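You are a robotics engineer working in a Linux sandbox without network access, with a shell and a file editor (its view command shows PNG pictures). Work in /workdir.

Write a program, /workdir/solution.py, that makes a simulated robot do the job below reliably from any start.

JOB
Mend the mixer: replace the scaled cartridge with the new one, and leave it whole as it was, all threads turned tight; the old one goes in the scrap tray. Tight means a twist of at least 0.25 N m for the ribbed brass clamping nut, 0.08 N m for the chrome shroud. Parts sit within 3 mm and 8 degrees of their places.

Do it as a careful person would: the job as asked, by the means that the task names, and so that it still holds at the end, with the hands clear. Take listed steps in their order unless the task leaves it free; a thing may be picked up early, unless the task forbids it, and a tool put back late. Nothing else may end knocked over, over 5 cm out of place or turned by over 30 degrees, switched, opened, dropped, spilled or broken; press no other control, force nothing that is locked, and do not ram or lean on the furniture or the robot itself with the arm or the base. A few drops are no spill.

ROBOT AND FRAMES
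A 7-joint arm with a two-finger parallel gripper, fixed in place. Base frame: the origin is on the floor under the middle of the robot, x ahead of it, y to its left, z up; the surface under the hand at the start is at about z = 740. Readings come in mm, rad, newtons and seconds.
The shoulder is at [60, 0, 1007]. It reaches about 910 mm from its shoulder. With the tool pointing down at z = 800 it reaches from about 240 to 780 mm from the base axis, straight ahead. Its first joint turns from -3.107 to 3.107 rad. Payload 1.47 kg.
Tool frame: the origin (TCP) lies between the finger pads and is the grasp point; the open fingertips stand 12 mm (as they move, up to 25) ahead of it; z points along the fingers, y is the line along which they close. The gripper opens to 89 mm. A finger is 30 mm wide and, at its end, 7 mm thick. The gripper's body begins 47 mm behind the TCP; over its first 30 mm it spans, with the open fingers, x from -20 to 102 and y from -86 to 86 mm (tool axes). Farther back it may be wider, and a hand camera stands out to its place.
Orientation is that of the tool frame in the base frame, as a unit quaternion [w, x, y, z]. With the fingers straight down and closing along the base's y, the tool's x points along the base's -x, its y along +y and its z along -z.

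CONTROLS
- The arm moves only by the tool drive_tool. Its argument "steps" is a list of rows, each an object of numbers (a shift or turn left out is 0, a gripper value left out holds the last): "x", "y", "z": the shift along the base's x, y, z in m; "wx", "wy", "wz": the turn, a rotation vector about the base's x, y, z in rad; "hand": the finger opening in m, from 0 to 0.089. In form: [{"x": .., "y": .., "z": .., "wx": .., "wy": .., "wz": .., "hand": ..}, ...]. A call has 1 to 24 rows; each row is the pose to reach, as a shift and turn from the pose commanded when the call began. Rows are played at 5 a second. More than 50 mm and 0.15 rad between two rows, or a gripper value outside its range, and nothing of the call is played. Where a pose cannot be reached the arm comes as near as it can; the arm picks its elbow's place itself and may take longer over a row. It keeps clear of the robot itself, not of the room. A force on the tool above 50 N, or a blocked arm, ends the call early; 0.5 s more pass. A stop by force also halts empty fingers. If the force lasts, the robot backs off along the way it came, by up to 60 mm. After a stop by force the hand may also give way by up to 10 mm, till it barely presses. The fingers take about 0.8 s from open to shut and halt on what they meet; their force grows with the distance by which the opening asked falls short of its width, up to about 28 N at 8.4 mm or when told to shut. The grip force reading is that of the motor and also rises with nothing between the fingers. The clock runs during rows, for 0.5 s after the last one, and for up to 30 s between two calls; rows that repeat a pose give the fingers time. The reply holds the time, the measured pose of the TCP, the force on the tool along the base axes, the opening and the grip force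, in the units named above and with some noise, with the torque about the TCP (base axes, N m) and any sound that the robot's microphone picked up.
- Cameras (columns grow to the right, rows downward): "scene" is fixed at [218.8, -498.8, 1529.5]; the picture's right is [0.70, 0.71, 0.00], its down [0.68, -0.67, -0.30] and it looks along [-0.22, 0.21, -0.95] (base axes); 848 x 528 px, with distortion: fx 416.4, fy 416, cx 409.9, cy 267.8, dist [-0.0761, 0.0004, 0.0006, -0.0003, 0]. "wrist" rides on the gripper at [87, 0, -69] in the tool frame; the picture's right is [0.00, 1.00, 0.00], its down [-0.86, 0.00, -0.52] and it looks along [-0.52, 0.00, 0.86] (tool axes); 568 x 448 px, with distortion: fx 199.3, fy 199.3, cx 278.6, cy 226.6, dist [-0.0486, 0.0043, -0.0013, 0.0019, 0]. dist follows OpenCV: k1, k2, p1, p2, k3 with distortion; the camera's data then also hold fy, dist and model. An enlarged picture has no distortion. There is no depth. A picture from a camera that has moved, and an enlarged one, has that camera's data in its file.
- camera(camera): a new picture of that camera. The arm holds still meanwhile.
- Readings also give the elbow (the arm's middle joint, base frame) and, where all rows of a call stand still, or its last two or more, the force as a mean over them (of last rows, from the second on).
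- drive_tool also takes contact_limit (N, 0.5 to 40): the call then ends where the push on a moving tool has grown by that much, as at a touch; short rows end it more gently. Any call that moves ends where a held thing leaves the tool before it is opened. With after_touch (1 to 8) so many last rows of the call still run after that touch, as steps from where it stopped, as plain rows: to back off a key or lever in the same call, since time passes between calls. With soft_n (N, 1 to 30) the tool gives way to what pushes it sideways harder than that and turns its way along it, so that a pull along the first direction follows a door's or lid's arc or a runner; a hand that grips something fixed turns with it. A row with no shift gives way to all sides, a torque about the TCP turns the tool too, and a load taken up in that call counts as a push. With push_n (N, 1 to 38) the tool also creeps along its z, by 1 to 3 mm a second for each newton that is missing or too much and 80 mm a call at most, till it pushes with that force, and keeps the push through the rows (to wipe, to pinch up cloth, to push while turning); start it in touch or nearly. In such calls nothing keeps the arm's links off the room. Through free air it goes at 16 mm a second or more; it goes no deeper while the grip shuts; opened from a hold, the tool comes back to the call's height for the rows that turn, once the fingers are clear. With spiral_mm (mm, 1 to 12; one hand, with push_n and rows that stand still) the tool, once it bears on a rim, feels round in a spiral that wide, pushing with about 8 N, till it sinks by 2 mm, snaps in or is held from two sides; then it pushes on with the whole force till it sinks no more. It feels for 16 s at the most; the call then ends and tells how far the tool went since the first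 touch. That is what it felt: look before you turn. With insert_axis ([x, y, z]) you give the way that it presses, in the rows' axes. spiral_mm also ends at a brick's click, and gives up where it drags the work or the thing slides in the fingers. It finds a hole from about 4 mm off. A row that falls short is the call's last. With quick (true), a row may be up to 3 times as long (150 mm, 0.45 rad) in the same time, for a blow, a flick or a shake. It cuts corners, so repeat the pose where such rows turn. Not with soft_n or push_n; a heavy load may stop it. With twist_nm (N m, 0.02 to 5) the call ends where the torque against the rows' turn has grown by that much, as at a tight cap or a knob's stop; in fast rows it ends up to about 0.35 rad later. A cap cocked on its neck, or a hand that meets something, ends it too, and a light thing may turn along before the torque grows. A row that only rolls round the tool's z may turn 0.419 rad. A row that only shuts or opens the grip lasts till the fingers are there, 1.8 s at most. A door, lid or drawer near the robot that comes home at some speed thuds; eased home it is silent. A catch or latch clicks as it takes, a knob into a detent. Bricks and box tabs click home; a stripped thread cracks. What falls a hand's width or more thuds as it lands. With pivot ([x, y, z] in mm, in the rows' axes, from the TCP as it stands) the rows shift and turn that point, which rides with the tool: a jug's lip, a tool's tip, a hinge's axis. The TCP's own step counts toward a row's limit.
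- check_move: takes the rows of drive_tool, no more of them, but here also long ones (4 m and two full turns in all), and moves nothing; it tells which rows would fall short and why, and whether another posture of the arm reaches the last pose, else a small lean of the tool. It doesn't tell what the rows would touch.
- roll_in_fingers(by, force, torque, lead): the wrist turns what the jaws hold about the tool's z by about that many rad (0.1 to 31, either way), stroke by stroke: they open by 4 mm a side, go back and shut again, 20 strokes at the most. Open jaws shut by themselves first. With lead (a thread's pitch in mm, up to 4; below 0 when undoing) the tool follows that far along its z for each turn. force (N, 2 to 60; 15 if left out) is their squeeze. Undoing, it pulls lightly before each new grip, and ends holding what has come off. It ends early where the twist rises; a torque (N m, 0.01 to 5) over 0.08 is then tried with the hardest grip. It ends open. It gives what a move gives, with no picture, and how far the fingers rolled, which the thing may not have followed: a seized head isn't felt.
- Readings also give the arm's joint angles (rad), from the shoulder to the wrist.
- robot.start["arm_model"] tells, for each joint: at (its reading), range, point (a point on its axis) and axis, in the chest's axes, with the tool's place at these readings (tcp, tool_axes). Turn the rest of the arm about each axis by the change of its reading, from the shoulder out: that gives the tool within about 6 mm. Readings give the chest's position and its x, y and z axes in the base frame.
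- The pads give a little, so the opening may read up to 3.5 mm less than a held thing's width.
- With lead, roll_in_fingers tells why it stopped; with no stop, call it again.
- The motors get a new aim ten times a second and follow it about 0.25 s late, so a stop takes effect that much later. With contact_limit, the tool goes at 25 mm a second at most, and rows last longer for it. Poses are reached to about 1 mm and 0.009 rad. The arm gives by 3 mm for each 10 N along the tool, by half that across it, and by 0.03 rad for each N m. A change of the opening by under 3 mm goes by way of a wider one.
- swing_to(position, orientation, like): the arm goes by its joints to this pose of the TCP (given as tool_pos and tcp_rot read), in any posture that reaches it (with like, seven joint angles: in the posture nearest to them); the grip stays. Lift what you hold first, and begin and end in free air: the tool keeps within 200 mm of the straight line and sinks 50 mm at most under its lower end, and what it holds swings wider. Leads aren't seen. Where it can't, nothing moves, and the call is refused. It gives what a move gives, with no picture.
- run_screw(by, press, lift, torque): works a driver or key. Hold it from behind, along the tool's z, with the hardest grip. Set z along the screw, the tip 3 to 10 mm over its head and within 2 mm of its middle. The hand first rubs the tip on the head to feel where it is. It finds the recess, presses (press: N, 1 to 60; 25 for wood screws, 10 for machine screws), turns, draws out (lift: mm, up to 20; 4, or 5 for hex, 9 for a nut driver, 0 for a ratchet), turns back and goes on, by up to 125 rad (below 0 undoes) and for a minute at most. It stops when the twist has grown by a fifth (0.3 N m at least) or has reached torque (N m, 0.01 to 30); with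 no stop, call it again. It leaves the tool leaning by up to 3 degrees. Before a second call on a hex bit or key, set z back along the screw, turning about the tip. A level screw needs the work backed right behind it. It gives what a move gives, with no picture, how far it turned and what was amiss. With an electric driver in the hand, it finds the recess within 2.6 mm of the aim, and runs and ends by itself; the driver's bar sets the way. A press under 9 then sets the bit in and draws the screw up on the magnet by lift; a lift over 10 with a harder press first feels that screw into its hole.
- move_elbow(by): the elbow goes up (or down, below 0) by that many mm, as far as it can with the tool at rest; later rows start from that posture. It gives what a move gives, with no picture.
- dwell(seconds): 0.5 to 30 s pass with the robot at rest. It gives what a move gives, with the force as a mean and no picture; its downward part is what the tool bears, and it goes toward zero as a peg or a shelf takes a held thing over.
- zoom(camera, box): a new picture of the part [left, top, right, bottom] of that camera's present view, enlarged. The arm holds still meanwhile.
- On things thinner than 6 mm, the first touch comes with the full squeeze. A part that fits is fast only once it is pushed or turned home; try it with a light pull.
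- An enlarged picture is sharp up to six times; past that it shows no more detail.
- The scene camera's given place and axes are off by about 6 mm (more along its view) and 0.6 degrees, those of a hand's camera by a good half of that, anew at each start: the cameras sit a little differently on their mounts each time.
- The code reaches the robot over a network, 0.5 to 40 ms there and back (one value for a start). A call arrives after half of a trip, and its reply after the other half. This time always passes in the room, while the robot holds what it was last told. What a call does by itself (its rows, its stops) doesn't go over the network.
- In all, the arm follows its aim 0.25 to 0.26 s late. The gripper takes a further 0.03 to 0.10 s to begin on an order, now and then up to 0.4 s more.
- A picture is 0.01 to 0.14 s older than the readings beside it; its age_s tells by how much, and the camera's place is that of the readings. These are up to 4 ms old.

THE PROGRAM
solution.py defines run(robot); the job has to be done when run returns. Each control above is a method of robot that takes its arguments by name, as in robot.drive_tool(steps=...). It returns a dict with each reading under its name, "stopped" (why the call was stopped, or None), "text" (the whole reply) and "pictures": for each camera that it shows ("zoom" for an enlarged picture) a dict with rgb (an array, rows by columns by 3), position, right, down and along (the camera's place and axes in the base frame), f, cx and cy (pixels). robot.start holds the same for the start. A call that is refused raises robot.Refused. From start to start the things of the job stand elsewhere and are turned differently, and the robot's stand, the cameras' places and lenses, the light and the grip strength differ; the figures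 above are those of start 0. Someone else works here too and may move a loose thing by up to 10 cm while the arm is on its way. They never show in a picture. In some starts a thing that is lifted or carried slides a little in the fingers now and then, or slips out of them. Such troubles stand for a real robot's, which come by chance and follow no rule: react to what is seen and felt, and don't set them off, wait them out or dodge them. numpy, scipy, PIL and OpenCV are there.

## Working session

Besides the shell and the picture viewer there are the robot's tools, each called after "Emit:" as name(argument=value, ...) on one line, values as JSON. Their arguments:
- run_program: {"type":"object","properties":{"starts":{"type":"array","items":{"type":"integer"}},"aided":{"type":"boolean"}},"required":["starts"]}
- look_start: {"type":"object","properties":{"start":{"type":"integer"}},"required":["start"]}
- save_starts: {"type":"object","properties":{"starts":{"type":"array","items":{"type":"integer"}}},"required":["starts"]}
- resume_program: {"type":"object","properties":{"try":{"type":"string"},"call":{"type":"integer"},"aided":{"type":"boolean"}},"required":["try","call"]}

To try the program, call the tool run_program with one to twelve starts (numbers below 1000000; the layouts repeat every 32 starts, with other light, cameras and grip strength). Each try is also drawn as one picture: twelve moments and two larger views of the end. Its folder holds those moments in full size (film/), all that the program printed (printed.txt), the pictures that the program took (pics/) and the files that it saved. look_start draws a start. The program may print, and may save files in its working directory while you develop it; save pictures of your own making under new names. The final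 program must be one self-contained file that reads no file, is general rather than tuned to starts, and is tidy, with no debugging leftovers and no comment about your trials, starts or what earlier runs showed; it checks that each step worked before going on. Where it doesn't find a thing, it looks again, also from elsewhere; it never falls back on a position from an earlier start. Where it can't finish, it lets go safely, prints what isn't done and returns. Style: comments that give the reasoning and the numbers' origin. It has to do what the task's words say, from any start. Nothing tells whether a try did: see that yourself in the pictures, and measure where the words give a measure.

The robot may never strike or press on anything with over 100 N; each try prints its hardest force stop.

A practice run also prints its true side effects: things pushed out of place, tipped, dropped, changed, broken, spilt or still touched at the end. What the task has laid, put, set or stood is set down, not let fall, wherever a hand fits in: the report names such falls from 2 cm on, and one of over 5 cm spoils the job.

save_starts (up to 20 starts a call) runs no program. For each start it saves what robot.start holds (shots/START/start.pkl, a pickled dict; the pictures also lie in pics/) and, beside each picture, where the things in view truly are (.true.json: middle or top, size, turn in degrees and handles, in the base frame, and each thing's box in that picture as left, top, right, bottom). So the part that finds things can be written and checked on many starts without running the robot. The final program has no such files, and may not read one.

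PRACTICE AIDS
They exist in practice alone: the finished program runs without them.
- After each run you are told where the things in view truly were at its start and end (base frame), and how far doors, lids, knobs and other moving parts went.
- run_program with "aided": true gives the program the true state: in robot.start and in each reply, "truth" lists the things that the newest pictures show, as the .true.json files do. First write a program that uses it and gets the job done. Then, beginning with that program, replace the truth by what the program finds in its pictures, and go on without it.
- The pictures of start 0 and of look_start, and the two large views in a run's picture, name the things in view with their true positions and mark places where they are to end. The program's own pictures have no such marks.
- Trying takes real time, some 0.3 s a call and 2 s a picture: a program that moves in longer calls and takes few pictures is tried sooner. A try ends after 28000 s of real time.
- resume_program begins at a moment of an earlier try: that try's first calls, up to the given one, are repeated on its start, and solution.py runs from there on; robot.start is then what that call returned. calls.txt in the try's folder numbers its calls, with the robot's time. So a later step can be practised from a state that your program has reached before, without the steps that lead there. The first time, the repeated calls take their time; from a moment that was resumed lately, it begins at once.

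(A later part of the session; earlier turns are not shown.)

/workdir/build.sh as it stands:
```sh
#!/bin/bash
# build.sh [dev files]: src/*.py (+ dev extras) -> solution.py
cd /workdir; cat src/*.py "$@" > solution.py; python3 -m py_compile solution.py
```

```bash
cd /workdir && cat src/f_find.py
```

```text
# ---------------------------------------------------------------- getting about and finding things

# No loose thing stands taller than the cartridge, 812, so above this height only known ones are in the way.
FREE = 828.0
# The foot of a part on its way onto or off the mixer waits this high, clear of the stem.
HOVER = STEM_TOP + 20


def ball(middle, radius):
    return middle + radius * np.vstack([np.eye(3), -np.eye(3), grid([1, 1, 1], 1) / math.sqrt(3)])


class Pilot:
    """Takes the hand through free air."""

    def __init__(self, arm, bench):
        self.arm, self.bench = arm, bench

    def gaps(self, tools, opening):
        """The room that the hand, with what it holds, has at each pose."""
        bench = self.bench
        obstacles = bench.obstacles()
        gaps = np.array([hand_gap(tool, opening, obstacles) for tool in tools])
        if bench.held:
            points = np.array([(tool @ bench.grip).place(bench.held.shape.cloud) for tool in tools])
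            gaps = np.minimum(gaps, cKDTree(obstacles).query(points, distance_upper_bound=100)[0].min(1))
        return gaps

    def raised(self, tool, level, opening):
        """The pose, lifted so far that nothing of the hand or its load is lower than `level`."""
        return tool.lifted(max(0.0, level - self.bench.lowest(tool, opening)))

    def go(self, goal, opening=None):
        """Straight to the goal if that way is clear, else over the stem (892), the lever (909) or the leaflet (1005)."""
        start = self.arm.tool
        wide = max(self.arm.opening, opening or 0)
        enough = min(16, *(self.gaps([start, goal], wide) - 1))
        routes = []
        for level in (0, HOVER, 930, 1030):
            corners = [within_reach(self.raised(end, level, wide)) for end in (start, goal)
                       if self.bench.lowest(end, wide) < level - 3] + [goal]
            tools = [tool for a, b in zip([start] + corners, corners) for tool in way(a, b, roll_of(a), step=25)]
            routes.append((min(self.gaps(tools, wide).min(), enough), corners))
            if routes[-1][0] >= enough:
                break
        for corner in max(routes, key=lambda route: route[0])[1]:
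            # A load is carried at little over half speed.
            self.arm.move(corner, opening, step=28 if self.bench.held else 45)

    def lookout(self, xy, z, heading):
        """A pose for the camera, as near to the one wished for as reach and room allow."""
        opening = self.arm.opening if self.bench.held else 89
        tools = [within_reach(hand_at(xy, height, heading)) for height in np.arange(z, 1070, 30)]
        return tools[int(np.argmax(np.minimum(self.gaps(tools, opening), 18)))]

    def round_about(self, xy, z, turns):
        """Stops over a place with the camera turned so far from outward, in the order of least turning."""
        for turn in sorted(turns, reverse=bool(self.arm.roll < 0)):
            self.go(self.lookout(xy, z, outward(xy) + turn), None if self.bench.held else 89)
            yield


class Finder:
    """Finds the things in the hand camera's pictures and notes them on the bench."""

    def __init__(self, pilot):
        self.pilot, self.arm, self.bench = pilot, pilot.arm, pilot.bench
        # The table's colour in the hand camera, which all other colours are measured against.
        self.grey = None

    def survey(self):
        """Finds the mixer, the leaflet, the tray and the new cartridge before anything is touched."""
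        arm, bench = self.arm, self.bench
        for guess in self.plate_guesses():
            views = self.measure_mixer(guess)
            if views:
                break
        else:
            raise Trouble("the mixer was not found")
        for part in bench.cover + [bench.old]:
            part.pose = bench.seat(part)
        self.grey = Map(views[0], bench.mixer.xy, 250, 6, TABLE).grey
        self.note_board(views)
        if not self.note_tray(views, bench.mixer.xy, 450):
            self.find_tray()
        places = self.candidates(bench.new, views, bench.mixer.xy)
        if places:
            bench.new.pose = Pose.upright(places[0], TABLE)
        else:
            self.find(bench.new)

    def plate_guesses(self):
        """Places where the plate seems to be: in the first pictures, then in new ones from all round."""
        def guesses(view):
            under = view.frame.origin[:2] + 150 * view.frame.axes[:2, 2]
            grey = Map(view, under, 220, 6, TABLE).grey
            return plates(Map(view, SHOULDER, 850, 5, RIVET_Z, grey))[:2]

        arm, pictures = self.arm, self.arm.robot.start["pictures"]
        yield from guesses(arm.view(pictures["wrist"]))
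        yield from guesses(View(pictures["scene"], camera_frame(pictures["scene"])))
        for angle in (0, 0.7, 1.4, -0.7, -1.4, -2.1, 2.1):
            arm.move(hand_at(SHOULDER + 520 * unit(angle), 1060, angle))
            yield from guesses(arm.look())

    def measure_mixer(self, guess):
        """Measures the mixer's pose and the camera's mount from the rivets, seen from five sides.
        Gives the wide pictures taken on the way, or nothing if there is no mixer at the guess."""
        arm = self.arm
        out = outward(guess.xy)
        # The fingertips pass over the leaflet; the camera stands over the mixer and sees all four rivets.
        arm.move(within_reach(hand_at(guess.xy - 70 * unit(out), 1040, out)), 89)
        wide = [arm.look()]
        found = plates(Map(wide[0], guess.xy, 200, 2.5, RIVET_Z))
        if not found:
            return None
        plate = np.array([*found[0].xy, found[0].yaw])
        area = found[0].place(grid([1, 1, 0], 1) * [*(PLATE + 15), 0])
        close = [arm.zoom(area)]

        def sightings(within):
            return [(view, k, pixel) for view in close for k, rivet in enumerate(rivet_places(plate))
                    if (pixel := find_rivet(view, rivet, within)) is not None]

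        if len(first := sightings(14)) < 2:
            return None
        plate = fit_plate(first, [], plate)[0]
        # The hand also shifts between the views, or a turn of the mount would pass for a turn of the mixer.
        for turn, aside, z in ((-3, -0.8, 965), (-1, 0.8, 935), (1, -0.8, 935), (3, 0.8, 965)):
            arm.move(hand_at(plate[:2] - 55 * unit(out + aside), z, out + turn * math.pi / 4))
            wide.append(arm.look())
            close.append(arm.zoom(area))
        for within, reach in ((12, 0), (3, 3), (2, 1.2)):
            seen = sightings(within)
            if len(seen) < 6:
                return None
            plate, mount, off = fit_plate(seen, [sight_fingertips(view, reach) for view in wide if reach], plate)
            for view in wide + close:
                view.remount(mount)
        if np.median(off) > 0.7:
            return None
        arm.mount = mount
        # The plate looks the same from both ends; the spout and the lever's handle do not.
        self.bench.mixer = max((Pose.upright(plate[:2], TABLE, plate[2] + turn) for turn in (0, math.pi)),
                               key=lambda pose: support(BODY, wide, pose, reach=1)
                               + support(LEVER, wide, pose.lifted(self.bench.lever.seat - TABLE), reach=1))
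        return wide

    def note_board(self, views):
        """The leaflet's stand is a white wedge behind the mixer, about parallel to the plate. It stands
        where, cast onto the table from each viewpoint, it covers most white and least bare table."""
        back = self.bench.table
        maps = [Map(view, back.xy, 450, 6, TABLE, Map(view, back.xy, 200, 6, TABLE).grey) for view in views]
        # Beyond the table's edges floor and wall are light too. The stand's shaded inside is barely so.
        cells = maps[0].xy - back.xy
        near = (np.linalg.norm(cells, axis=-1) < 450) & (cells @ back.axes[:2, 1] > -120)
        votes = [near * (1.0 * (flat.light > 0.2) - (flat.bare & (flat.light < 0.1))) for flat in maps]

        def misfit(p):
            corners = (back @ Pose.upright(p[:2], 0, p[2])).place(WEDGE)
            return -sum(np.mean(vote * flat.behind(corners)) for flat, vote in zip(maps, votes))

        fit = optimize.differential_evolution(misfit, [(-600, 600), (60, 500), (-0.45, 0.45)],
                                              popsize=25, maxiter=40, seed=0, polish=False)
        self.bench.board = back @ Pose.upright(fit.x[:2], 0, fit.x[2]) if fit.fun < -0.005 else None

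    def note_tray(self, views, middle, half):
        maps = [Map(view, middle, half, 3, TRAY_RIM - 5, self.grey) for view in views]
        red = agreed(maps, [flat.red for flat in maps])
        found = rectangles(maps[0], red, red, TRAY)
        if found and found[0][0] > 0.55:
            self.bench.tray = found[0][1]
            return True
        return False

    def stations(self):
        """Places from which all of the table within reach is seen."""
        table = self.bench.table
        x = table.local(at(SHOULDER, 0))[0]
        places = [(x, -150), (0, 0), (max(x - 400, -550), -150), (min(x + 400, 550), -150), (x, 100)]
        return [table.place(at(xy, 0))[:2] for xy in places]

    def find_tray(self):
        """Looks for the tray where it was, with the camera right over it, and then all round."""
        last = [] if self.bench.tray is None else [self.bench.tray.xy]
        for xy in last + self.stations():
            for turns in ([0], [-1.8, 1.8]):
                stops = self.pilot.round_about(xy - 70 * unit(outward(xy)), 960, turns)
                if self.note_tray([self.arm.look() for _ in stops], xy, 350):
                    return
        raise Trouble("the scrap tray was not found")

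    def explained(self, flat, part):
        """The cells of a map that are taken up by known things other than the part."""
        bench, body = self.bench, BODY.cloud
        # Column, spout and plate; a colour shows well enough against the plate.
        pieces = [np.hypot(body[:, 0], body[:, 1]) < 28, body[:, 2] > 60] + ([] if part.colour else [body[:, 2] < 10])
        clouds = [bench.mixer.place(body[piece]) for piece in pieces]
        clouds += [pose.place(shape.cloud) for shape, pose in bench.things(but=part)[1:]]
        clouds += [bench.board.place(WEDGE)] if bench.board else []
        taken = np.any([flat.behind(cloud) for cloud in clouds], axis=0)
        if bench.tray and part.colour in (None, "red"):
            taken |= flat.red & flat.behind(bench.tray.place(grid([1, 1, 1], 1) * [*(TRAY + 8), 18] + UP * 18))
        return flat.grown(taken, 9)

    def candidates(self, part, views, middle):
        """Places, likeliest first, where wide views agree on something new of the part's colour, or of any."""
        maps = [Map(view, middle, 450, 3, TABLE + 12, self.grey) for view in views]
        for flat in maps:
            flat.seen &= ~self.explained(flat, part)
        # Seen from different sides, the top of a thing falls on different cells.
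        masks = [flat.grown(getattr(flat, part.colour or "uneven") & flat.seen, 10) for flat in maps]
        places = [blob.mean(0) for blob in maps[0].blobs(agreed(maps, masks) > 0.7, 400) if np.ptp(blob, axis=0).max() < 200]
        places = [xy for xy in places if 240 < length(xy - SHOULDER) < 880 and self.bench.on_table(xy)]
        fits = []
        for xy in sorted(places, key=lambda xy: length(xy - middle))[:6]:
            others = self.bench.things(but=part, near=xy)
            poses = [search(part.shape, views, poses[::2], grid([30, 30, 0], 3), 3, others) for poses in part.rests(xy)]
            fits.append(max(((support(part.shape, views, pose, others=others)[0], pose) for pose in poses
                             if self.bench.has_room(part, pose)), key=lambda fit: fit[0], default=(0, None)))
        return [pose.place(part.shape.middle)[:2] for score, pose in sorted(fits, key=lambda fit: -fit[0]) if score > 0.4]

    def close_views(self, part, middle, radius):
        """Enlarged pictures from above; only three sides are sure to show the cartridge's lug."""
        turns = (-2.0, 0.0, 2.0) if part.shape is CARTRIDGE else (-0.9, 0.9)
        top = max(middle[2] + part.shape.height / 2, STEM_TOP if middle[2] > 815 else 0)
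        return [self.arm.zoom(ball(middle, radius))
                for _ in self.pilot.round_about(middle[:2], max(top + 38, 860), turns)]

    def look_on_table(self, part, xy):
        """(support, pose) from a close look for the part, in any attitude, within 24 mm of a place."""
        shape = part.shape
        views = self.close_views(part, at(xy, TABLE + min(shape.middle[2], 25)), shape.size + 22)
        others = self.bench.things(but=part, near=xy)
        fits = []
        for poses in part.rests(xy):
            turn = 0.1 * (len(poses) > 1)
            fit = best_fit(shape, views, poses, [24, 24, 0], [3, 3, 0, 0, 0, turn], others=others)
            # It may also rest on the plate or in the tray, 5 mm higher, or on their edge.
            fits.append(plainer(fit, best_fit(shape, views, [fit[1].lifted(3)], [4, 4, 3],
                                              [3, 3, 3, 0.1, 0.1, turn], others=others)))
        score, pose = max(fits, key=lambda fit: fit[0] * self.bench.has_room(part, fit[1]))
        if shape is CARTRIDGE:
            # The square stem fits at each quarter turn, the lug only at one.
            count = 4 if pose.axes[2, 2] > 0.7 else 12
            poses = [pose @ Pose.upright([0, 0], 0, 2 * math.pi * k / count) for k in range(count)]
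            pose = max(poses, key=lambda pose: support(shape, views, pose, reach=0.5, others=others, most=2000))
            score, pose = best_fit(shape, views, [pose], [0, 0, 0], [1, 1, 0, 0, 0, 0.1], pose.axes, others)
        # It may have been moved between the pictures, so the last one must show it too.
        score = min(score, support(shape, views[-1:], pose, others=others)[0] + 0.12)
        # Only their colour tells ring from washer, and the new cartridge from the old.
        flat = Map(views[-1], xy, 80, 1, TABLE, self.grey)
        inside = flat.behind(pose.place(shape.cloud)) & flat.seen
        coloured = np.sum(getattr(flat, part.colour or "blue") & inside) > 0.15 * np.sum(inside)
        return score * (coloured == bool(part.colour) and self.bench.has_room(part, pose)), pose

    def look_on_mixer(self, part):
        """(support, pose) from a close look for the part in its place, or caught anywhere above it."""
        shape, seat = part.shape, self.bench.seat(part)
        rise = (part.entry - part.seat) / 2 + 2
        views = self.close_views(part, seat.place(shape.middle) + UP * 8, shape.size + 14)
        others = self.bench.things(but=part, near=seat.xy)
        turn = 0.1 * (part.key is not None)
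        # The lever sags by 3 degrees on its stem.
        tilt = 0.05 * (shape is LEVER)
        seats = [seat.moved(STILL, UP * k * turn / 3) for k in (range(-6, 7) if turn else [0])]
        fit = best_fit(shape, views, seats, [1, 1, 3], [1, 1, 2, 0, tilt, turn], seat.axes, others)
        if part.waist is None:
            # A thin ring can hang askew on the cartridge's neck.
            seats += [seat.moved(STILL, at(0.3 * unit(k * math.pi / 4), 0)) for k in range(8)]
        caught = best_fit(shape, views, [pose.lifted(rise) for pose in seats], [6, 6, rise],
                          [3, 3, 3, 0.1, 0.1, turn], others=others)
        return plainer(fit, caught)

    def looks(self, part):
        """Close looks for the part: where it was last, then round that place, then all over the table."""
        bench = self.bench
        last = part.middle if part.pose else at(bench.mixer.xy, TABLE)
        if bench.on_mixer(part) and part.pose.z < STEM_TOP:
            yield self.look_on_mixer(part)
        if part.pose and last[2] < 815:
            yield self.look_on_table(part, last[:2])
        tried = []
        for count, station in enumerate([last[:2]] + self.stations()):
            views = [self.arm.look() for _ in self.pilot.round_about(station, 980, (-2.0, 0.0, 2.0))]
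            for xy in self.candidates(part, views, station)[:2]:
                # It may still have been rolling at the first look, so a place gets two.
                if sum(length(xy - other) < 20 for other in tried) < 2:
                    tried.append(xy)
                    yield self.look_on_table(part, xy)
            if count == 0 and last[2] > 815 and length(last[:2] - bench.mixer.xy) < 60:
                yield self.look_on_mixer(part)
            if count == 0 and length(last[:2] - bench.tray.xy) < 120:
                yield self.look_on_table(part, bench.tray.xy)

    def find(self, part):
        """A part that is there has 0.6 of its edges confirmed or more, other things up to 0.45.
        Anything between counts where the part was expected, or when no look finds better."""
        best = 0.0, None
        for score, pose in self.looks(part):
            if part.pose and length(pose.origin - part.pose.origin) < 4:
                score += 0.1
            best = max(best, (score, pose), key=lambda fit: fit[0])
            if score > 0.54:
                break
        part.pose = best[1] if best[0] > 0.45 else None
        if part.pose is None:
            raise Lost(f"the {part.name} was not found")

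    def look_in_hand(self):
        """Measures how the part lies in the fingers now, for it may have slid."""
        bench, tool = self.bench, self.arm.tool
        if abs(self.arm.opening - bench.held_width) > 2.5:
            raise Trouble(f"the fingers do not hold the {bench.held.name}")
        shape, pose = bench.held.shape, tool @ bench.grip
        views = [self.arm.zoom(ball(pose.place(shape.middle), min(shape.size, 40) + 8))]
        turn = 0.1 * (bench.held.key is not None and bench.grip.tilt < 0.7)
        # The pads centre it between them and its weight draws it along them; all else is rare.
        plain = best_fit(shape, views, [pose], [0, 1, 8], [0, 1, 3, 0, 0, turn], tool.axes)
        pads = tool @ Pose(UP * 15)
        swung = [pads @ Pose(STILL, turned([0, pitch, 0])) @ pads.inverse() @ pose for pitch in np.arange(-4, 5) * 0.12]
        score, pose = plainer(plain, best_fit(shape, views, swung, [6, 0, 8], [3, 1, 3, 0.02, 0.1, turn], tool.axes))
        if score < 0.3:
            raise Trouble(f"the {bench.held.name} is not seen in the fingers")
        bench.grip = tool.inverse() @ pose
```

```bash
cd /workdir && cat src/g_job.py
```

```text
# ---------------------------------------------------------------- the job

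PITCH = 1.5
# A stroke rolls the last joint from -STROKE to STROKE or back, short of its ends at 3.05.
STROKE = 2.6
# Tipped any farther, the wrist would come within 30 mm of the table.
STEEPEST = math.radians(63)
# The finger's half width: a tipped finger reaches lower by its corner.
FINGER = 15.0


class Mender:
    def __init__(self, robot):
        self.arm, self.bench = Arm(robot), Bench()
        self.pilot = Pilot(self.arm, self.bench)
        self.finder = Finder(self.pilot)
        # Tool poses that could not be reached, for something unseen was in the way.
        self.blocked = []

    # -------- taking and setting down

    def grips(self, part):
        """(cost, tool pose, width) for each way to take the part as it rests. One that does not
        stand is taken with the camera side low, so that tipping the hand turns it by a quarter."""
        pose, shape = part.pose, part.shape
        axis = pose.axes[:, 2]
        headings = outward(pose.xy) + np.arange(-11, 12) * math.pi / 12
        width = part.width
        if part.lying:
            headings = bearing(axis) + np.array([0, math.pi])
            width = 35 if shape is CARTRIDGE else width
        elif shape is LEVER:
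            # Standing, it is held across the handle; turned over, along it, which lets it tip onto its edge.
            headings = pose.yaw + np.array([0, math.pi]) + (0 if part.upright else math.pi / 2)
        for heading in headings:
            for pitch in np.radians(np.arange(0 if part.upright else -25, 41, 5)):
                ahead = hand_at(pose.xy, 0, heading, pitch).axes[:, 2]
                corner = FINGER * abs(math.sin(pitch))
                if part.upright:
                    tips = pose.place(UP * (part.bite + corner))
                    cost = pitch
                elif part.lying:
                    tips = pose.place(UP * part.waist) + 7 * ahead
                    cost = pitch + (0 if axis[:2] @ unit(heading) > 0 else 3)
                else:
                    tips = pose.place(UP * (shape.height - 8 - corner))
                    cost = pitch
                tool = hand_at(tips[:2], tips[2], heading, pitch).moved(-tips_ahead(width) * ahead)
                if reachable(tool):
                    yield cost, tool, width

    def pick(self, part, for_seat=False):
        """Takes the part, in a way that leaves the hand room and, if so wished, lets it go on to its seat."""
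        arm, bench = self.arm, self.bench
        on_mixer = bench.on_mixer(part)
        obstacles = bench.obstacles(but=part)
        if on_mixer:
            obstacles = obstacles[np.linalg.norm(obstacles[:, :2] - bench.mixer.xy, axis=1) > 45]
        choices = []
        for cost, tool, width in self.grips(part):
            spread = min(width + 16, 89)
            cost += max(0, 12 - hand_gap(tool, spread, obstacles)) + 0.02 * abs(roll_of(tool) - arm.roll)
            # Where the fingers have met something before, they had better close along another line.
            cost += sum(2 * (tool.axes[:, 1] @ other.axes[:, 1]) ** 2
                        for other in self.blocked if length(tool.origin - other.origin) < 15)
            if for_seat:
                cost += 0 if reachable(bench.seat(part) @ part.pose.inverse() @ tool) else 1
            choices.append((cost, tool, width, spread))
        if not choices:
            raise Lost(f"the {part.name} is out of reach")
        _, tool, width, spread = min(choices, key=lambda choice: choice[0])
        top = max(part.pose.place(part.shape.cloud)[:, 2].max(), STEM_TOP if on_mixer else 0)
        above = self.backed_off(tool, max(top + 8, FREE), spread)
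        self.pilot.go(above, spread)
        arm.settle(above, 2)
        if arm.feel(tool.origin - arm.tool.origin, 5):
            self.blocked.append(tool)
            raise Trouble(f"the fingers met something on their way to the {part.name}")
        arm.settle(tool)
        self.close(width, part)
        bench.held, bench.grip, bench.held_width = part, arm.tool.inverse() @ part.pose, width

    def backed_off(self, tool, level, opening):
        """The pose above `tool` at which hand and load are at `level`; a far one is drawn in along the fingers."""
        above = self.pilot.raised(tool, level, opening)
        if stretch(above) > 0:
            above = tool.moved(tool.axes[:, 2] * (above.z - tool.z) / tool.axes[2, 2])
        return within_reach(above)

    def close(self, width, part):
        self.arm.rest(2, 0)
        self.check_width(width, part)

    def check_width(self, width, part):
        """Pads and ribs make the reading differ by about 1 mm; anything else in the fingers differs more."""
        if abs(self.arm.opening - width) > 2.5:
            raise Trouble(f"the fingers do not hold the {part.name}")

    def rise(self, level):
        """Straight up till hand and load are at `level`, without tearing at anything."""
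        above = self.backed_off(self.arm.tool, level, self.arm.opening)
        if self.arm.feel(above.origin - self.arm.tool.origin, 15):
            raise Trouble("something holds the hand down")

    def lift(self):
        bench = self.bench
        bench.held.pose = self.arm.tool @ bench.grip
        self.rise(HOVER if bench.on_mixer(bench.held) else FREE)
        self.check_width(bench.held_width, bench.held)

    def release(self):
        """Opens, notes where the part was left, and takes the hand up and away from it."""
        arm, bench = self.arm, self.bench
        part = bench.held
        part.pose, bench.held = arm.tool @ bench.grip, None
        arm.rest(2, min(arm.opening + 14, 89))
        if arm.tool.tilt > 0.8:
            arm.shift(-35 * arm.tool.axes[:, 2], step=8)
        top = part.pose.place(part.shape.cloud)[:, 2].max()
        arm.move(self.backed_off(arm.tool, max(top + 10, HOVER if bench.on_mixer(part) else FREE), arm.opening), step=25)

    def landing(self, xy, floor, heading, pitch):
        """The tool pose that has the held part's middle over xy and brings it, or a finger, down on `floor`."""
        bench = self.bench
        tool = hand_at(xy, 0, heading, pitch)
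        middle = (tool @ bench.grip).place(bench.held.shape.middle)
        return tool.moved(at(xy - middle[:2], floor - bench.lowest(tool, self.arm.opening)))

    def set_down(self, tool):
        """Lowers the held part till it is felt to stand, and lets go."""
        arm = self.arm
        self.pilot.go(self.backed_off(tool, FREE, arm.opening))
        self.check_width(self.bench.held_width, self.bench.held)
        # A part that has slid in the fingers touches up to 12 mm early; anything higher is an obstacle.
        if arm.feel(tool.lifted(12).origin - arm.tool.origin, 4):
            self.blocked.append(tool)
            raise Trouble("something is in the way on the table")
        if not arm.feel(-22 * UP, 2.5, step=2):
            self.blocked.append(tool)
            raise Trouble(f"the {self.bench.held.name} did not touch down")
        self.release()

    def lean_of_load(self):
        """By how much the hand must tip to have the held part stand upright."""
        axis = self.bench.grip.axes[:, 2]
        return wrap(math.atan2(axis[0], -axis[2]) - 2) + 2

    def park(self):
        """Sets the held part down on free table near the mixer, as nearly upright as the hand can tip.
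        What lacks up to 20 degrees falls into place; one that is upside down gets there in two goes."""
        bench = self.bench
        pitch, stands = self.lean_of_load(), True
        while pitch > STEEPEST + 0.35:
            pitch, stands = pitch - math.pi / 2, False
        pitch = min(pitch, STEEPEST)
        obstacles = bench.obstacles()
        tree = cKDTree(obstacles[obstacles[:, 2] < FREE, :2])
        # Parts stay 70 clear of the table's front edge.
        spots = bench.table.place(grid([480, 160, 0], 20) - [0, 110, 0])[:, :2]
        choices = []
        for xy in spots:
            # Up to 590 the hand can come back to the part, even tipped back for another go.
            if not 350 < length(xy - SHOULDER) < 590:
                continue
            if tree.query(xy)[0] < 45 or any(length(xy - other.xy) < 80 for other in self.blocked):
                continue
            for turn in ([0] if abs(pitch) > 0.2 else [-math.pi / 2, math.pi / 2]):
                tool = self.landing(xy, TABLE, outward(xy) + turn, pitch)
                # 55 round it lets the fingers back in from any side; for another go the hand's body needs room too.
                gap = tree.query((tool @ bench.grip).place(bench.held.shape.cloud)[:, :2])[0].min()
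                lack = max(0, (55 if stands else 130) - gap)
                lack += 2 * max(0, 20 - hand_gap(tool, self.arm.opening + 14, obstacles))
                cost = 20 * lack + abs(length(xy - bench.mixer.xy) - 150) + 5 * abs(roll_of(tool) - self.arm.roll)
                if reachable(tool):
                    choices.append((cost, tool))
        if not choices:
            raise Trouble("there is no free place on the table")
        self.set_down(min(choices, key=lambda choice: choice[0])[1])

    # -------- threads

    def turn(self, angle, step=0.4, rise=0.0, **options):
        """Rolls about the mixer's axis, above 0 undoing, and follows the thread's pitch."""
        count = math.ceil(abs(angle) / step)
        angles = [angle * min(k / count, 1) for k in range(1, count + 1 + Arm.LINGER)]
        self.arm.play([(UP * (rise + PITCH * a / (2 * math.pi)), UP * a) for a in angles], **options)

    def regrip(self, part, roll):
        """Opens, rolls the last joint to `roll` and grips again, square on the axis."""
        arm, bench = self.arm, self.bench
        bench.held, part.pose = None, bench.seat(part)
        place = part.pose.place(UP * (part.bite + tips_ahead(part.width)))
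        count = math.ceil(abs(arm.roll - roll) / 0.4) + 1
        shares = np.minimum(np.arange(count + 1 + Arm.LINGER) / count, 1)
        arm.play([(t * (place - arm.tool.origin), t * UP * (arm.roll - roll)) for t in shares], part.width + 12)
        arm.settle(hand_at(place, place[2], arm.tool.yaw))
        self.close(part.width, part)
        bench.held, bench.grip = part, arm.tool.inverse() @ part.pose

    def unscrew(self, part):
        """The shroud has 1.5 turns of thread and the nut 3, and a stroke makes 0.8."""
        arm = self.arm
        part.tightened = False
        for _ in range(8):
            # 1.2 mm of stretch is a pull of 3 N, which lifts the part off the end of its thread.
            self.turn(max(arm.roll + STROKE, 0.1), rise=1.2)
            if not arm.feel(8 * UP, 4, step=1):
                return
            self.regrip(part, STROKE)
        raise Trouble(f"the {part.name} does not come off its thread")

    def screw_down(self, part):
        for _ in range(9):
            self.regrip(part, -STROKE)
            # It is pressed on by 1 mm, 3 N. In rows of 0.15 the turn ends 10 degrees after
            # the twist has risen, which both threads bear.
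            for press in (1.0, 0.0):
                self.turn(0.1 - STROKE, step=0.15, rise=-press, twist_nm=0.5 * part.twist)
                if self.arm.stopped:
                    if self.tighten(part):
                        return
                    break
        raise Trouble(f"the {part.name} does not get tight")

    def tighten(self, part):
        """Turns on by 2 degrees at a time till the thread has borne the twist in two readings, or half as much
        again in one: they rise and fall as the pads slip over the ribs. For a weak grip 0.85 of the aim will do,
        which is still over what the job asks."""
        twists = [0.0]
        for count in range(18):
            self.turn(-0.035)
            twists = sorted(twists + [self.arm.twist])
            if max(twists[-2], twists[-1] / 1.5) > part.twist * (1 if count < 12 else 0.85):
                part.tightened = True
                break
        return part.tightened

    # -------- onto and off the mixer

    def draw_off(self, part):
        self.pick(part)
        if part.twist:
            self.unscrew(part)
        self.lift()

    def insert(self):
        """Lowers the held part into its place, or onto the top of its thread."""
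        arm, bench = self.arm, self.bench
        part = bench.held
        seat = bench.seat(part)
        if part.key is None:
            # A round part keeps the turn it had, unless the last joint cannot give it.
            seat = seat if reachable(seat @ bench.grip.inverse()) else seat @ Pose.upright([0, 0], 0, math.pi)

        def holding(z, shift=STILL, turn=0.0):
            return Pose.upright(seat.xy + shift[:2], z, seat.yaw + turn) @ bench.grip.inverse()

        def short():
            return (arm.tool @ bench.grip).z - part.seat

        # The fits have under 1 mm of play. A part that is caught stays 10 mm short or more, one on its thread 5
        # at most. The spiral's 8 N would tip a thin ring in the fingers, so that is tried to each side instead.
        thin = part.waist is None
        for attempt, turn in enumerate((0.0, 0.05, -0.05, 0.0, 0.1, -0.1)):
            shift = at(unit(2.4 * attempt), 0) * 0.8 * (thin and attempt > 0)
            turn *= part.key is not None
            self.pilot.go(holding(HOVER))
            self.finder.look_in_hand()
            arm.settle(holding(HOVER, shift, turn), 0.5)
            touched = arm.feel(holding(part.entry, shift, turn).origin - arm.tool.origin, 3)
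            arm.settle(holding(part.seat + short() + 2 * touched, shift, turn), 0.35)
            if not arm.feel(-8 * UP, 3, step=1):
                arm.feel(-(short() + 4) * UP, 3, step=2.5)
            if short() > 7.5 and not thin:
                arm.rest(3, push_n=10, spiral_mm=3)
            if short() < 7.5:
                break
            self.lift()
        else:
            raise Trouble(f"the {part.name} does not go on")
        if part.key is not None:
            # Cartridge and lever are a push fit.
            arm.rest(3, push_n=15)
        part.pose = arm.tool @ bench.grip

    def in_place(self, part):
        """Within 2.5 mm and 7 degrees, where the job allows 3 and 8; and tight if it has a thread."""
        off = self.bench.seat(part).inverse() @ part.pose
        turn = 0.0 if part.key is None else abs(off.yaw)
        return length(off.origin) < 2.5 and max(off.tilt, turn) < 0.122 and (part.tightened or not part.twist)

    # -------- the steps; each call does what is due as things stand, and tells whether the step is done

    def take_off(self, part, fresh):
        if not fresh:
            self.finder.find(part)
        if self.bench.on_mixer(part):
            self.draw_off(part)
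            self.finder.look_in_hand()
            self.park()
        return True

    def scrap(self, part, fresh):
        bench = self.bench
        if not (fresh and bench.on_mixer(part)):
            self.finder.find(part)
            self.finder.find_tray()
            if bench.in_tray(part):
                return True
        self.draw_off(part)
        self.finder.find_tray()
        self.finder.look_in_hand()
        obstacles = bench.obstacles()
        level = wrap(self.lean_of_load(), math.pi / 2)
        # It need not stand, so the hand may tip as far as a distant tray needs it.
        tools = [(pitch, self.landing(bench.tray.xy, TRAY_FLOOR, outward(bench.tray.xy) + turn, level + pitch))
                 for turn in np.arange(-5, 6) * math.pi / 6 for pitch in np.radians(np.arange(0, 46, 5))]
        choices = [(pitch + max(0, 12 - hand_gap(tool, self.arm.opening + 14, obstacles))
                    + 0.02 * abs(roll_of(tool) - self.arm.roll), tool) for pitch, tool in tools if reachable(tool)]
        if not choices:
            raise Lost("the scrap tray is out of reach")
        self.set_down(min(choices, key=lambda choice: choice[0])[1])
        return False

    def put_on(self, part, fresh):
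        bench = self.bench
        self.finder.find(part)
        if self.in_place(part):
            return True
        if not bench.on_mixer(part):
            self.pick(part, for_seat=True)
            self.lift()
        elif part.twist and not part.tightened and part.pose.z < part.seat + 7.5:
            self.pick(part)
            self.screw_down(part)
            self.release()
            return False
        else:
            self.draw_off(part)
        at_seat = bench.seat(part) @ bench.grip.inverse()
        if not bench.grip.tilt < 0.15 or bench.grip.axes[2, 2] > 0 or not (part.key is None or reachable(at_seat)):
            self.finder.look_in_hand()
            self.park()
            return False
        self.insert()
        if part.twist:
            self.screw_down(part)
        self.release()
        return False

    def free_hand(self):
        """After a trouble: sets down what is still held, and takes the hand up."""
        arm, bench = self.arm, self.bench
        part = bench.held
        if part:
            part.pose = arm.tool @ bench.grip
            # What has fallen needs a moment to come to rest, and the fingers to shut on nothing.
            arm.rest(8)
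            if abs(arm.opening - bench.held_width) < 2.5:
                try:
                    self.lift()
                    self.park()
                except Trouble:
                    if abs(arm.opening - bench.held_width) < 2.5:
                        arm.feel(UP * (TABLE - 5 - bench.lowest(arm.tool, arm.opening)), 3)
                    part.pose = arm.tool @ bench.grip
        bench.held = None
        arm.rest(2, min(arm.opening + 14, 89))
        self.rise(HOVER if length(arm.tool.xy - bench.mixer.xy) < 60 else FREE)

    def see_through(self, step, part):
        """Standing a fallen part up takes up to three goes, so fourteen leave room for several troubles."""
        for attempt in range(14):
            try:
                if step(part, attempt == 0):
                    return
            except Trouble as trouble:
                print(f"{part.name}: {trouble}")
                self.free_hand()
                if isinstance(trouble, Lost):
                    raise
        raise Trouble("it did not work in fourteen goes")

    def mend(self):
        bench = self.bench
        steps = [(f"take off the {part.name}", self.take_off, part) for part in bench.cover]
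        steps.append((f"put the {bench.old.name} in the scrap tray", self.scrap, bench.old))
        steps += [(f"fit the {part.name}", self.put_on, part) for part in [bench.new] + bench.cover[::-1]]
        steps.append((f"check that the {bench.old.name} is in the tray", self.scrap, bench.old))
        try:
            self.finder.survey()
            while steps:
                self.see_through(*steps[0][1:])
                steps.pop(0)
            self.pilot.go(self.pilot.lookout(bench.mixer.xy - 150 * unit(outward(bench.mixer.xy)), 1000, self.arm.tool.yaw), 89)
            print("The mixer is mended.")
        except Trouble as trouble:
            print(f"Stopped: {trouble}. Not done: {'; '.join(step[0] for step in steps)}.")


def run(robot):
    Mender(robot).mend()
```

```bash
cd /workdir && cat dev/drop.py dev/log.py dev/rec.py lg.sh keep.sh tq.py
```

```text
# dev only: lets parts fall on the way, to exercise the recovery
DROPS={'lever':1,'clamping nut':1,'shroud':1,'new cartridge':1}
def main(m):
    import random
    rnd=random.Random(int(abs(SPY.start['tool_pos'][0])*10)+SEED)
    mv=Arm.move
    def move(s,goal,opening=None,step=45):
        p=m.bench.held
        if p and DROPS.get(p.name,0)>0 and length(goal.xy-s.tool.xy)>90:
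            DROPS[p.name]-=1
            path=way(s.tool,goal,s.roll,step)[:24]; k=rnd.randint(1,max(1,len(path)-2)); base=path[0]; path=path[1:k+3]
            steps=[dict(zip(("x","y","z","wx","wy","wz"),map(float,(*((q.origin-base.origin)/1000),*rotvec_of(q.axes@base.axes.T))))) for q in path]
            for st in steps[k-1:]: st['hand']=min(0.089,(s.opening+8)/1000)
            s.read(SPY.drive_tool(steps=steps)); s.rest(2,0); say('DROPPED',p.name,s.tool.origin)
            raise Trouble('the part slipped out of the fingers (dev)')
        mv(s,goal,opening,step)
    Arm.move=move
    st=Mender.see_through
    def see(s,step,part):
        try: st(s,step,part)
        except Trouble as t:
            say('GAVE UP',part.name,t)
            if part in (s.bench.old,s.bench.new): raise
    Mender.see_through=see
    m.mend()
SEED=0
import time as _time, traceback as _tb
NAMES={'lever':'chrome mixer lever','shroud':'chrome shroud','clamping nut':'ribbed brass clamping nut','stop ring':'red stop ring','slip washer':'white slip washer','scaled cartridge':'scaled cartridge','new cartridge':'new cartridge'}
SPY=None; DEPTH=[0]; M=[None]
def say(*a): print(f"{SPY.last['clock']:6.1f} #{SPY.n:<4d}"+'  '*DEPTH[0],*a,flush=True)
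def terr(part,pose):
    t=SPY.truth.get(NAMES[part.name])
    s=f"{pose.origin} yaw {math.degrees(pose.yaw):.1f} tilt {math.degrees(math.acos(np.clip(pose.axes[2,2],-1,1))):.1f}"
    if not t: return s
    mid={'lever':[28.6,0,16],'scaled cartridge':[1.5,0,35.5],'new cartridge':[1.5,0,35.5]}.get(part.name,part.shape.middle)
    e=pose.place(np.array(mid,float))-t['centre']
    s+=f" | err {e} ttilt {t.get('tilt')}"
    if part.key is not None: s+=f" dyaw {math.degrees(wrap(pose.yaw-math.radians(t['yaw']+(180 if part.name=='lever' else -90)))):.1f}"
    return s+('' if NAMES[part.name] in SPY.fresh else ' (stale)')
def trace(cls,name,after=None,quiet=False):
    f=getattr(cls,name)
    def g(self,*a,**k):
        d=' '.join(x.name if isinstance(x,Part) else str(x) for x in a if isinstance(x,(Part,bool)))
        if not quiet: say(name,d)
        DEPTH[0]+=1; t0=_time.process_time(); old=SPY.tag; SPY.tag=name+' '+d
        try: r=f(self,*a,**k)
        finally: DEPTH[0]-=1; SPY.tag=old
        if after: say('=',name,after(self,r,*a),f'cpu {_time.process_time()-t0:.1f}')
        return r
    setattr(cls,name,g)
def _surv(s,r):
    b=s.bench; t=SPY.truth.get('chrome shroud'); o=f"mixer {b.mixer.xy} {math.degrees(b.mixer.yaw):.1f} mount {s.arm.mount[:3]} tray {b.tray.xy} new {b.new.pose.xy} board {b.board and b.board.xy}"
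    if t: o+=f" err {b.mixer.xy-t['centre'][:2]} {math.degrees(wrap(b.mixer.yaw-math.radians(t['yaw']+180))):.1f}"
    return o
def hook():
    for n in 'take_off scrap put_on free_hand park unscrew screw_down'.split(): trace(Mender,n)
    trace(Mender,'pick',lambda s,r,p,*a:f"op {s.arm.opening:.1f} tool {s.arm.tool.origin} tilt {math.degrees(s.arm.tool.tilt):.0f} roll {s.arm.roll:.2f}",True)
    trace(Mender,'set_down',lambda s,r,t:f"{t.origin} tilt {math.degrees(t.tilt):.0f}",True)
    trace(Mender,'insert',lambda s,r:terr(s.bench.held,s.bench.held.pose))
    trace(Mender,'regrip',lambda s,r,*a:f"op {s.arm.opening:.1f} F {s.arm.force}",True)
    trace(Mender,'tighten',lambda s,r,*a:r)
    trace(Mender,'in_place',lambda s,r,*a:r,True)
    trace(Finder,'survey',_surv); trace(Finder,'find')
    trace(Finder,'find_tray',lambda s,r:f"{s.bench.tray.xy} true {SPY.truth.get('scrap',{}).get('top')}",True)
    trace(Finder,'candidates',lambda s,r,*a:[np.round(x) for x in r],True)
    for n in 'look_on_table','look_on_mixer': trace(Finder,n,lambda s,r,p,*a:f"{p.name} {r[0]:.2f} {terr(p,r[1])}",True)
    trace(Finder,'look_in_hand',lambda s,r:f"{LAST[0]:.2f} grip {s.bench.grip.origin} {terr(s.bench.held,s.arm.tool@s.bench.grip)}",True)
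    global plainer
    p0=plainer
    def plainer(a,b):
        r=p0(a,b); LAST[0]=r[0]
        if VERBOSE: say(f'plainer {a[0]:.2f} {b[0]:.2f} {b[1].origin-a[1].origin}')
        return r
    f0=Arm.feel
    def feel(s,by,*a,**k):
        z=s.tool.origin.copy(); r=f0(s,by,*a,**k)
        if r or VERBOSE: say(f'feel {by} -> {r} went {s.tool.origin-z} F {s.force}')
        elif length(s.tool.origin-z-by)>3: say(f'feel SHORT {by} went {s.tool.origin-z} |',SPY.last['text'][:300].replace('\n',' / '))
        return r
    Arm.feel=feel
    r0=Arm.rest
    def rest(s,*a,**k):
        z=s.tool.origin.copy(); r0(s,*a,**k)
        if k: say(f'rest {k} went {s.tool.origin-z} F {s.force} {s.stopped[:80]} | {SPY.last["text"].splitlines()[0][:160]}')
    Arm.rest=rest
    t0=Mender.turn
    def turn(s,angle,*a,**k):
        r=s.arm.roll; t0(s,angle,*a,**k); say(f'turn {angle:.2f} went {r-s.arm.roll:.2f} Tz {s.arm.twist:.2f} F {s.arm.force} {s.arm.stopped[:40]}')
    Mender.turn=turn
LAST=[0]; VERBOSE=False
def run(robot):
    global SPY
    SPY=Spy(robot); hook(); M[0]=Mender(SPY)
    try: main(M[0])
    except Exception: _tb.print_exc(file=__import__('sys').stdout)
    say('end')
def main(m): m.mend()
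import json as _json
np.set_printoptions(precision=1,suppress=True,linewidth=160)
class Spy:
    """dev only: keeps truth, and logs which picture was taken with which tool pose"""
    def __init__(s,r):
        s.r=r; s.Refused=r.Refused; s.start=r.start; s.truth={}; s.fresh=set(); s.n=0; s.last=r.start; s.tag=''; s.note(r.start,'start')
    def note(s,o,name):
        if 'tool_pos' in o: s.last=o
        if 'truth' in o:
            s.truth.update({t['name']:t for t in o['truth']}); s.fresh={t['name'] for t in o['truth']}
        if o.get('pictures'):
            with open('meta.jsonl','a') as f: f.write(_json.dumps(dict(n=s.n,call=name,tag=s.tag,pos=list(map(float,s.last['tool_pos'])),rot=list(map(float,s.last['tcp_rot'])),op=s.last['opening'],truth=o.get('truth')),default=lambda a:np.asarray(a).tolist())+'\n')
    def __getattr__(s,name):
        def call(**kw):
            o=getattr(s.r,name)(**kw); s.n+=1; s.note(o,name); return o
        return call
#!/bin/bash
# compact log
grep -v -e "= regrip" -e "= in_place False" -e "  find [a-z ]*$" -e "  park $" -e "  insert $" -e "  tighten [a-z ]*$" -e "  unscrew " -e "  screw_down " -e "feel \[ -0.  -0. -22.\]" "$1/printed.txt" | sed -e 's/ cpu [0-9.]*$//' -e 's/  */ /g' -e 's/\[ /[/g' -e 's/ \]/]/g' | awk '/turn -0.04/{for(i=1;i<=NF;i++) if($i=="Tz") t=t" "$(i+1); next} {if(t!=""){print "    Tz:"t; t=""} print}' | cut -c1-${2:-190}
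#!/bin/bash
# keep.sh RUN...: hard-link a run's pictures and meta into data/
for r in "$@"; do r=$(basename $r); mkdir -p data/$r; cp -r runs/$r/pics runs/$r/meta.jsonl runs/$r/printed.txt data/$r/ 2>/dev/null; done
import json,sys
for run in sys.argv[1:]:
    M=[json.loads(l) for l in open(f'{run}/meta.jsonl')]
    for name,short in (('ribbed brass clamping nut','clamping nut'),('chrome shroud','shroud')):
        hand=fin=None
        for m in M:
            t=next((t for t in m['truth'] or [] if t['name']==name),None)
            if t and m['tag'].startswith('look_in_hand') and t['centre'][2]>900: hand=t['yaw']
            if t and t['centre'][2]<860: fin=t['yaw']
        print(run,short,'turned past 3 / 1 turns:',(hand-fin)%360)
```

```bash
cd /workdir && ./build.sh dev/rec.py dev/log.py dev/drop.py
```

```text
(no output)
```

Emit:
run_program(starts=[1,5], aided=true)

```text
start 1: the program ran to its end; ended at 2626 s after 1089 calls; force stops 0; side effects: none; picture: runs/026_start1/film.png
truly, at the start (base frame, mm): new cartridge middle [561.0, 423.0, 776.0], turned -116.0 degrees; chrome mixer lever middle [450.0, 491.0, 891.0], turned -45.0 degrees; chrome shroud middle [470.0, 470.0, 847.0], turned -45.0 degrees; scrap top [668.0, 313.0, 744.0], turned -58.0 degrees
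truly, at the end (base frame, mm): chrome mixer lever middle [372.0, 518.0, 755.0], turned 23.0 degrees; chrome shroud middle [480.0, 467.0, 882.0], turned -118.0 degrees; scrap top [668.0, 313.0, 744.0], turned -58.0 degrees; scrap tray middle [668.0, 313.0, 757.0], turned -58.0 degrees
.3 740. ] yaw 135.1 tilt 0.0 cpu 0.7
2384.9 #1001     = candidates [] cpu 0.1
2398.2 #1007     = candidates [] cpu 0.3
slip washer: the slip washer was not found
2398.2 #1007 free_hand 
2399.5 #1008 GAVE UP slip washer the slip washer was not found
2399.5 #1008 scrap scaled cartridge True
scaled cartridge: the arm does not reach the place
2409.0 #1012 free_hand 
2412.0 #1014   feel SHORT [0.  0.  9.4] went [-2.1 -1.2  1.1] | clock: 2412.0 / tool_pos: [455.5, 464.4, 929.8] / tcp_rot: [-0.079, 0.908, 0.278, 0.302] / ft_force: [8.3, -5.8, 17.0] / mean force: [10.06, -4.58, 15.26] / ft_torque: [-0.54, -0.48, 0.13] / opening: 59.8 / finger_force: 6.0 / joint angles: [2.094, 0.663, -1.246, 2.07, 0.97, 0.365, -0.321] / elbow: [7.1, 192.5, 1225.
2412.0 #1014 scrap scaled cartridge False
2412.0 #1014   find scaled cartridge
2429.3 #1021     = look_on_mixer scaled cartridge 0.22 [471.7 470.  817.1] yaw -140.7 tilt 0.0 | err [ 1.5  0.  -3.4] ttilt 0 dyaw -5.7 cpu 3.2
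2443.0 #1027     = candidates [array([872.,  78.])] cpu 7.1
2463.6 #1033     = look_on_table scaled cartridge 0.00 [880.3  53.8 740. ] yaw 178.0 tilt 0.0 | err [ 409.8 -415.2  -80.5] ttilt 0 dyaw -47.0 (stale) cpu 4.5
2481.5 #1039     = look_on_mixer scaled cartridge 0.22 [471.7 470.2 816.6] yaw -135.1 tilt 0.0 | err [ 1.6  0.1 -3.9] ttilt 0 dyaw -0.1 (stale) cpu 3.4
2496.1 #1045     = candidates [array([785., -81.])] cpu 3.9
2514.3 #1051     = look_on_table scaled cartridge 0.04 [ 840.2 -125.9  757.5] yaw -123.9 tilt 90.0 | err [ 341.8 -575.1  -97. ] ttilt 0 dyaw 11.1 (stale) cpu 4.9
2533.3 #1057     = candidates [] cpu 4.3
2550.4 #1063     = candidates [array([519., 700.])] cpu 3.6
2566.5 #1069     = look_on_table scaled cartridge 0.15 [460.9 677.2 757.7] yaw -63.9 tilt 90.0 | err [ 24.3 222.6 -99.1] ttilt 0 dyaw 71.1 (stale) cpu 5.5
2586.9 #1076     = candidates [] cpu 0.2
2600.2 #1082     = candidates [array([893.,  67.])] cpu 6.8
2620.2 #1088     = look_on_table scaled cartridge 0.00 [886.3  43.2 740. ] yaw -104.6 tilt 0.0 | err [ 416.9 -427.3  -80.5] ttilt 0 dyaw 30.4 cpu 4.4
scaled cartridge: the scaled cartridge was not found
2620.2 #1088 free_hand 
2625.5 #1089 GAVE UP scaled cartridge the scaled cartridge was not found
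Stopped: the scaled cartridge was not found. Not done: put the scaled cartridge in the scrap tray; fit the new cartridge; fit the slip washer; fit the clamping nut; fit the stop ring; fit the shroud; fit the lever; check that the scaled cartridge is in the tray.
2625.5 #1089 end

start 5: the program ran to its end; ended at 1955 s after 696 calls; force stops 0; side effects: mx dome was dropped, not set down; mx lever was dropped, not set down; mx nut was dropped, not set down; mx new was dropped, not set down; picture: runs/026_start5/film.png
truly, at the start (base frame, mm): new cartridge middle [452.0, 411.0, 776.0], turned 107.0 degrees; chrome mixer lever middle [565.0, 479.0, 891.0], turned -90.0 degrees; chrome shroud middle [565.0, 450.0, 847.0], turned -90.0 degrees; scrap top [603.0, 209.0, 744.0], turned -127.0 degrees
truly, at the end (base frame, mm): red stop ring middle [565.0, 450.0, 866.0], turned -92.0 degrees; chrome mixer lever middle [565.0, 479.0, 891.0], turned -90.0 degrees; ribbed brass clamping nut middle [565.0, 450.0, 846.0], turned 51.0 degrees; chrome shroud middle [396.0, 90.0, 767.0], turned 113.0 degrees; scaled cartridge middle [602.0, 208.0, 780.0], turned -6.0 degrees; scrap top [603.0, 209.0, 744.0], turned -127.0 degrees; scrap tray middle [603.0, 209.0, 757.0], turned -127.0 degrees
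= candidates [array([854.,  54.]), array([395.,  88.]), array([507., 372.])] cpu 4.0
1743.5 #626      = look_on_table shroud 0.00 [845.5  80.6 766.1] yaw 170.5 tilt 90.0 | err [476.2 -13.9  -0.9] ttilt 180 cpu 2.9
1758.5 #632      = candidates [array([398.,  85.]), array([475., 375.])] cpu 4.5
1771.9 #636      = look_on_table shroud 0.31 [431.3 370.2 766.1] yaw -150.7 tilt 90.0 | err [ 58.9 293.4  -0.9] ttilt 180 cpu 9.7
shroud: the shroud was not found
1771.9 #636  free_hand 
1782.4 #637  GAVE UP shroud the shroud was not found
1782.4 #637  put_on lever True
1782.4 #637    find lever
1788.4 #641      = look_on_table lever 0.56 [479.4 441.2 761.7] yaw -62.0 tilt 90.0 | err [1.6 0.8 0.1] ttilt 90 dyaw 4.0 cpu 17.8
1788.4 #641    = in_place False cpu 0.0
1824.5 #648    = pick op 45.5 tool [471.8 436.3 777.1] tilt 25 roll -1.89 cpu 0.2
1829.1 #650    = look_in_hand 0.37 grip [-1.7  0.7 15.8] [478.  440.6 851.6] yaw -62.0 tilt 90.0 | err [3.1 2.1 1. ] ttilt 97 dyaw 4.0 cpu 0.4
1829.1 #650    park 
1845.7 #654        feel [ -0.  -0. -22.] -> True went [  0.1   0.8 -11.4] F [ 0.  -0.5  0.2]
1850.5 #657      = set_down [425.3 439.7 764. ] tilt 63 cpu 0.1
1850.5 #657  put_on lever False
1850.5 #657    find lever
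1862.3 #663      = look_on_table lever 0.68 [434.3 452.8 740. ] yaw 131.6 tilt 0.0 | err [0.4 0.2 0. ] ttilt 0 dyaw 0.6 cpu 16.3
1862.3 #663    = in_place False cpu 0.0
1894.6 #670    = pick op 43.7 tool [434.6 452.9 766.3] tilt 0 roll -1.30 cpu 0.2
1899.1 #671    insert 
1903.2 #674      = look_in_hand 0.60 grip [ 0.   0.  27.8] [564.6 451.1 908.9] yaw 90.4 tilt 0.2 | err [ 0.3 -0.2 -1.1] ttilt 0 dyaw 0.4 cpu 0.4
1913.3 #680      feel [ -0.  -0. -16.] -> True went [  0.3   0.2 -12.1] F [-0.7  0.2 -0.2]
1914.4 #681      rest {'push_n': 15} went [ 0.1  0.  -0.1] F [-5.7 -5.8  9.2]  | clock: 1914.4
1914.4 #681    = insert [564.8 450.4 874.8] yaw 90.3 tilt 0.3 | err [-0.4 -0.  -1.2] ttilt 0 dyaw 0.3 cpu 0.5
1917.3 #683  put_on lever False
1917.3 #683    find lever
1923.0 #687      = look_on_mixer lever 0.72 [564.8 449.8 874.9] yaw 89.0 tilt 0.2 | err [ 0.3 -0.6 -0.2] ttilt 3 dyaw -1.0 cpu 3.6
1923.0 #687    = in_place True cpu 0.0
1923.0 #687  scrap scaled cartridge True
1923.0 #687    find scaled cartridge
1939.5 #693      = look_on_table scaled cartridge 0.72 [601.9 208.7 744.5] yaw -94.5 tilt 0.1 | err [-0.2 -0.7  0.1] ttilt 0 dyaw 1.5 cpu 7.1
1950.9 #695    = find_tray [603.7 207.4] true [603.0, 209.0, 744.0] cpu 1.5
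The mixer is mended.
1954.6 #696  end
```

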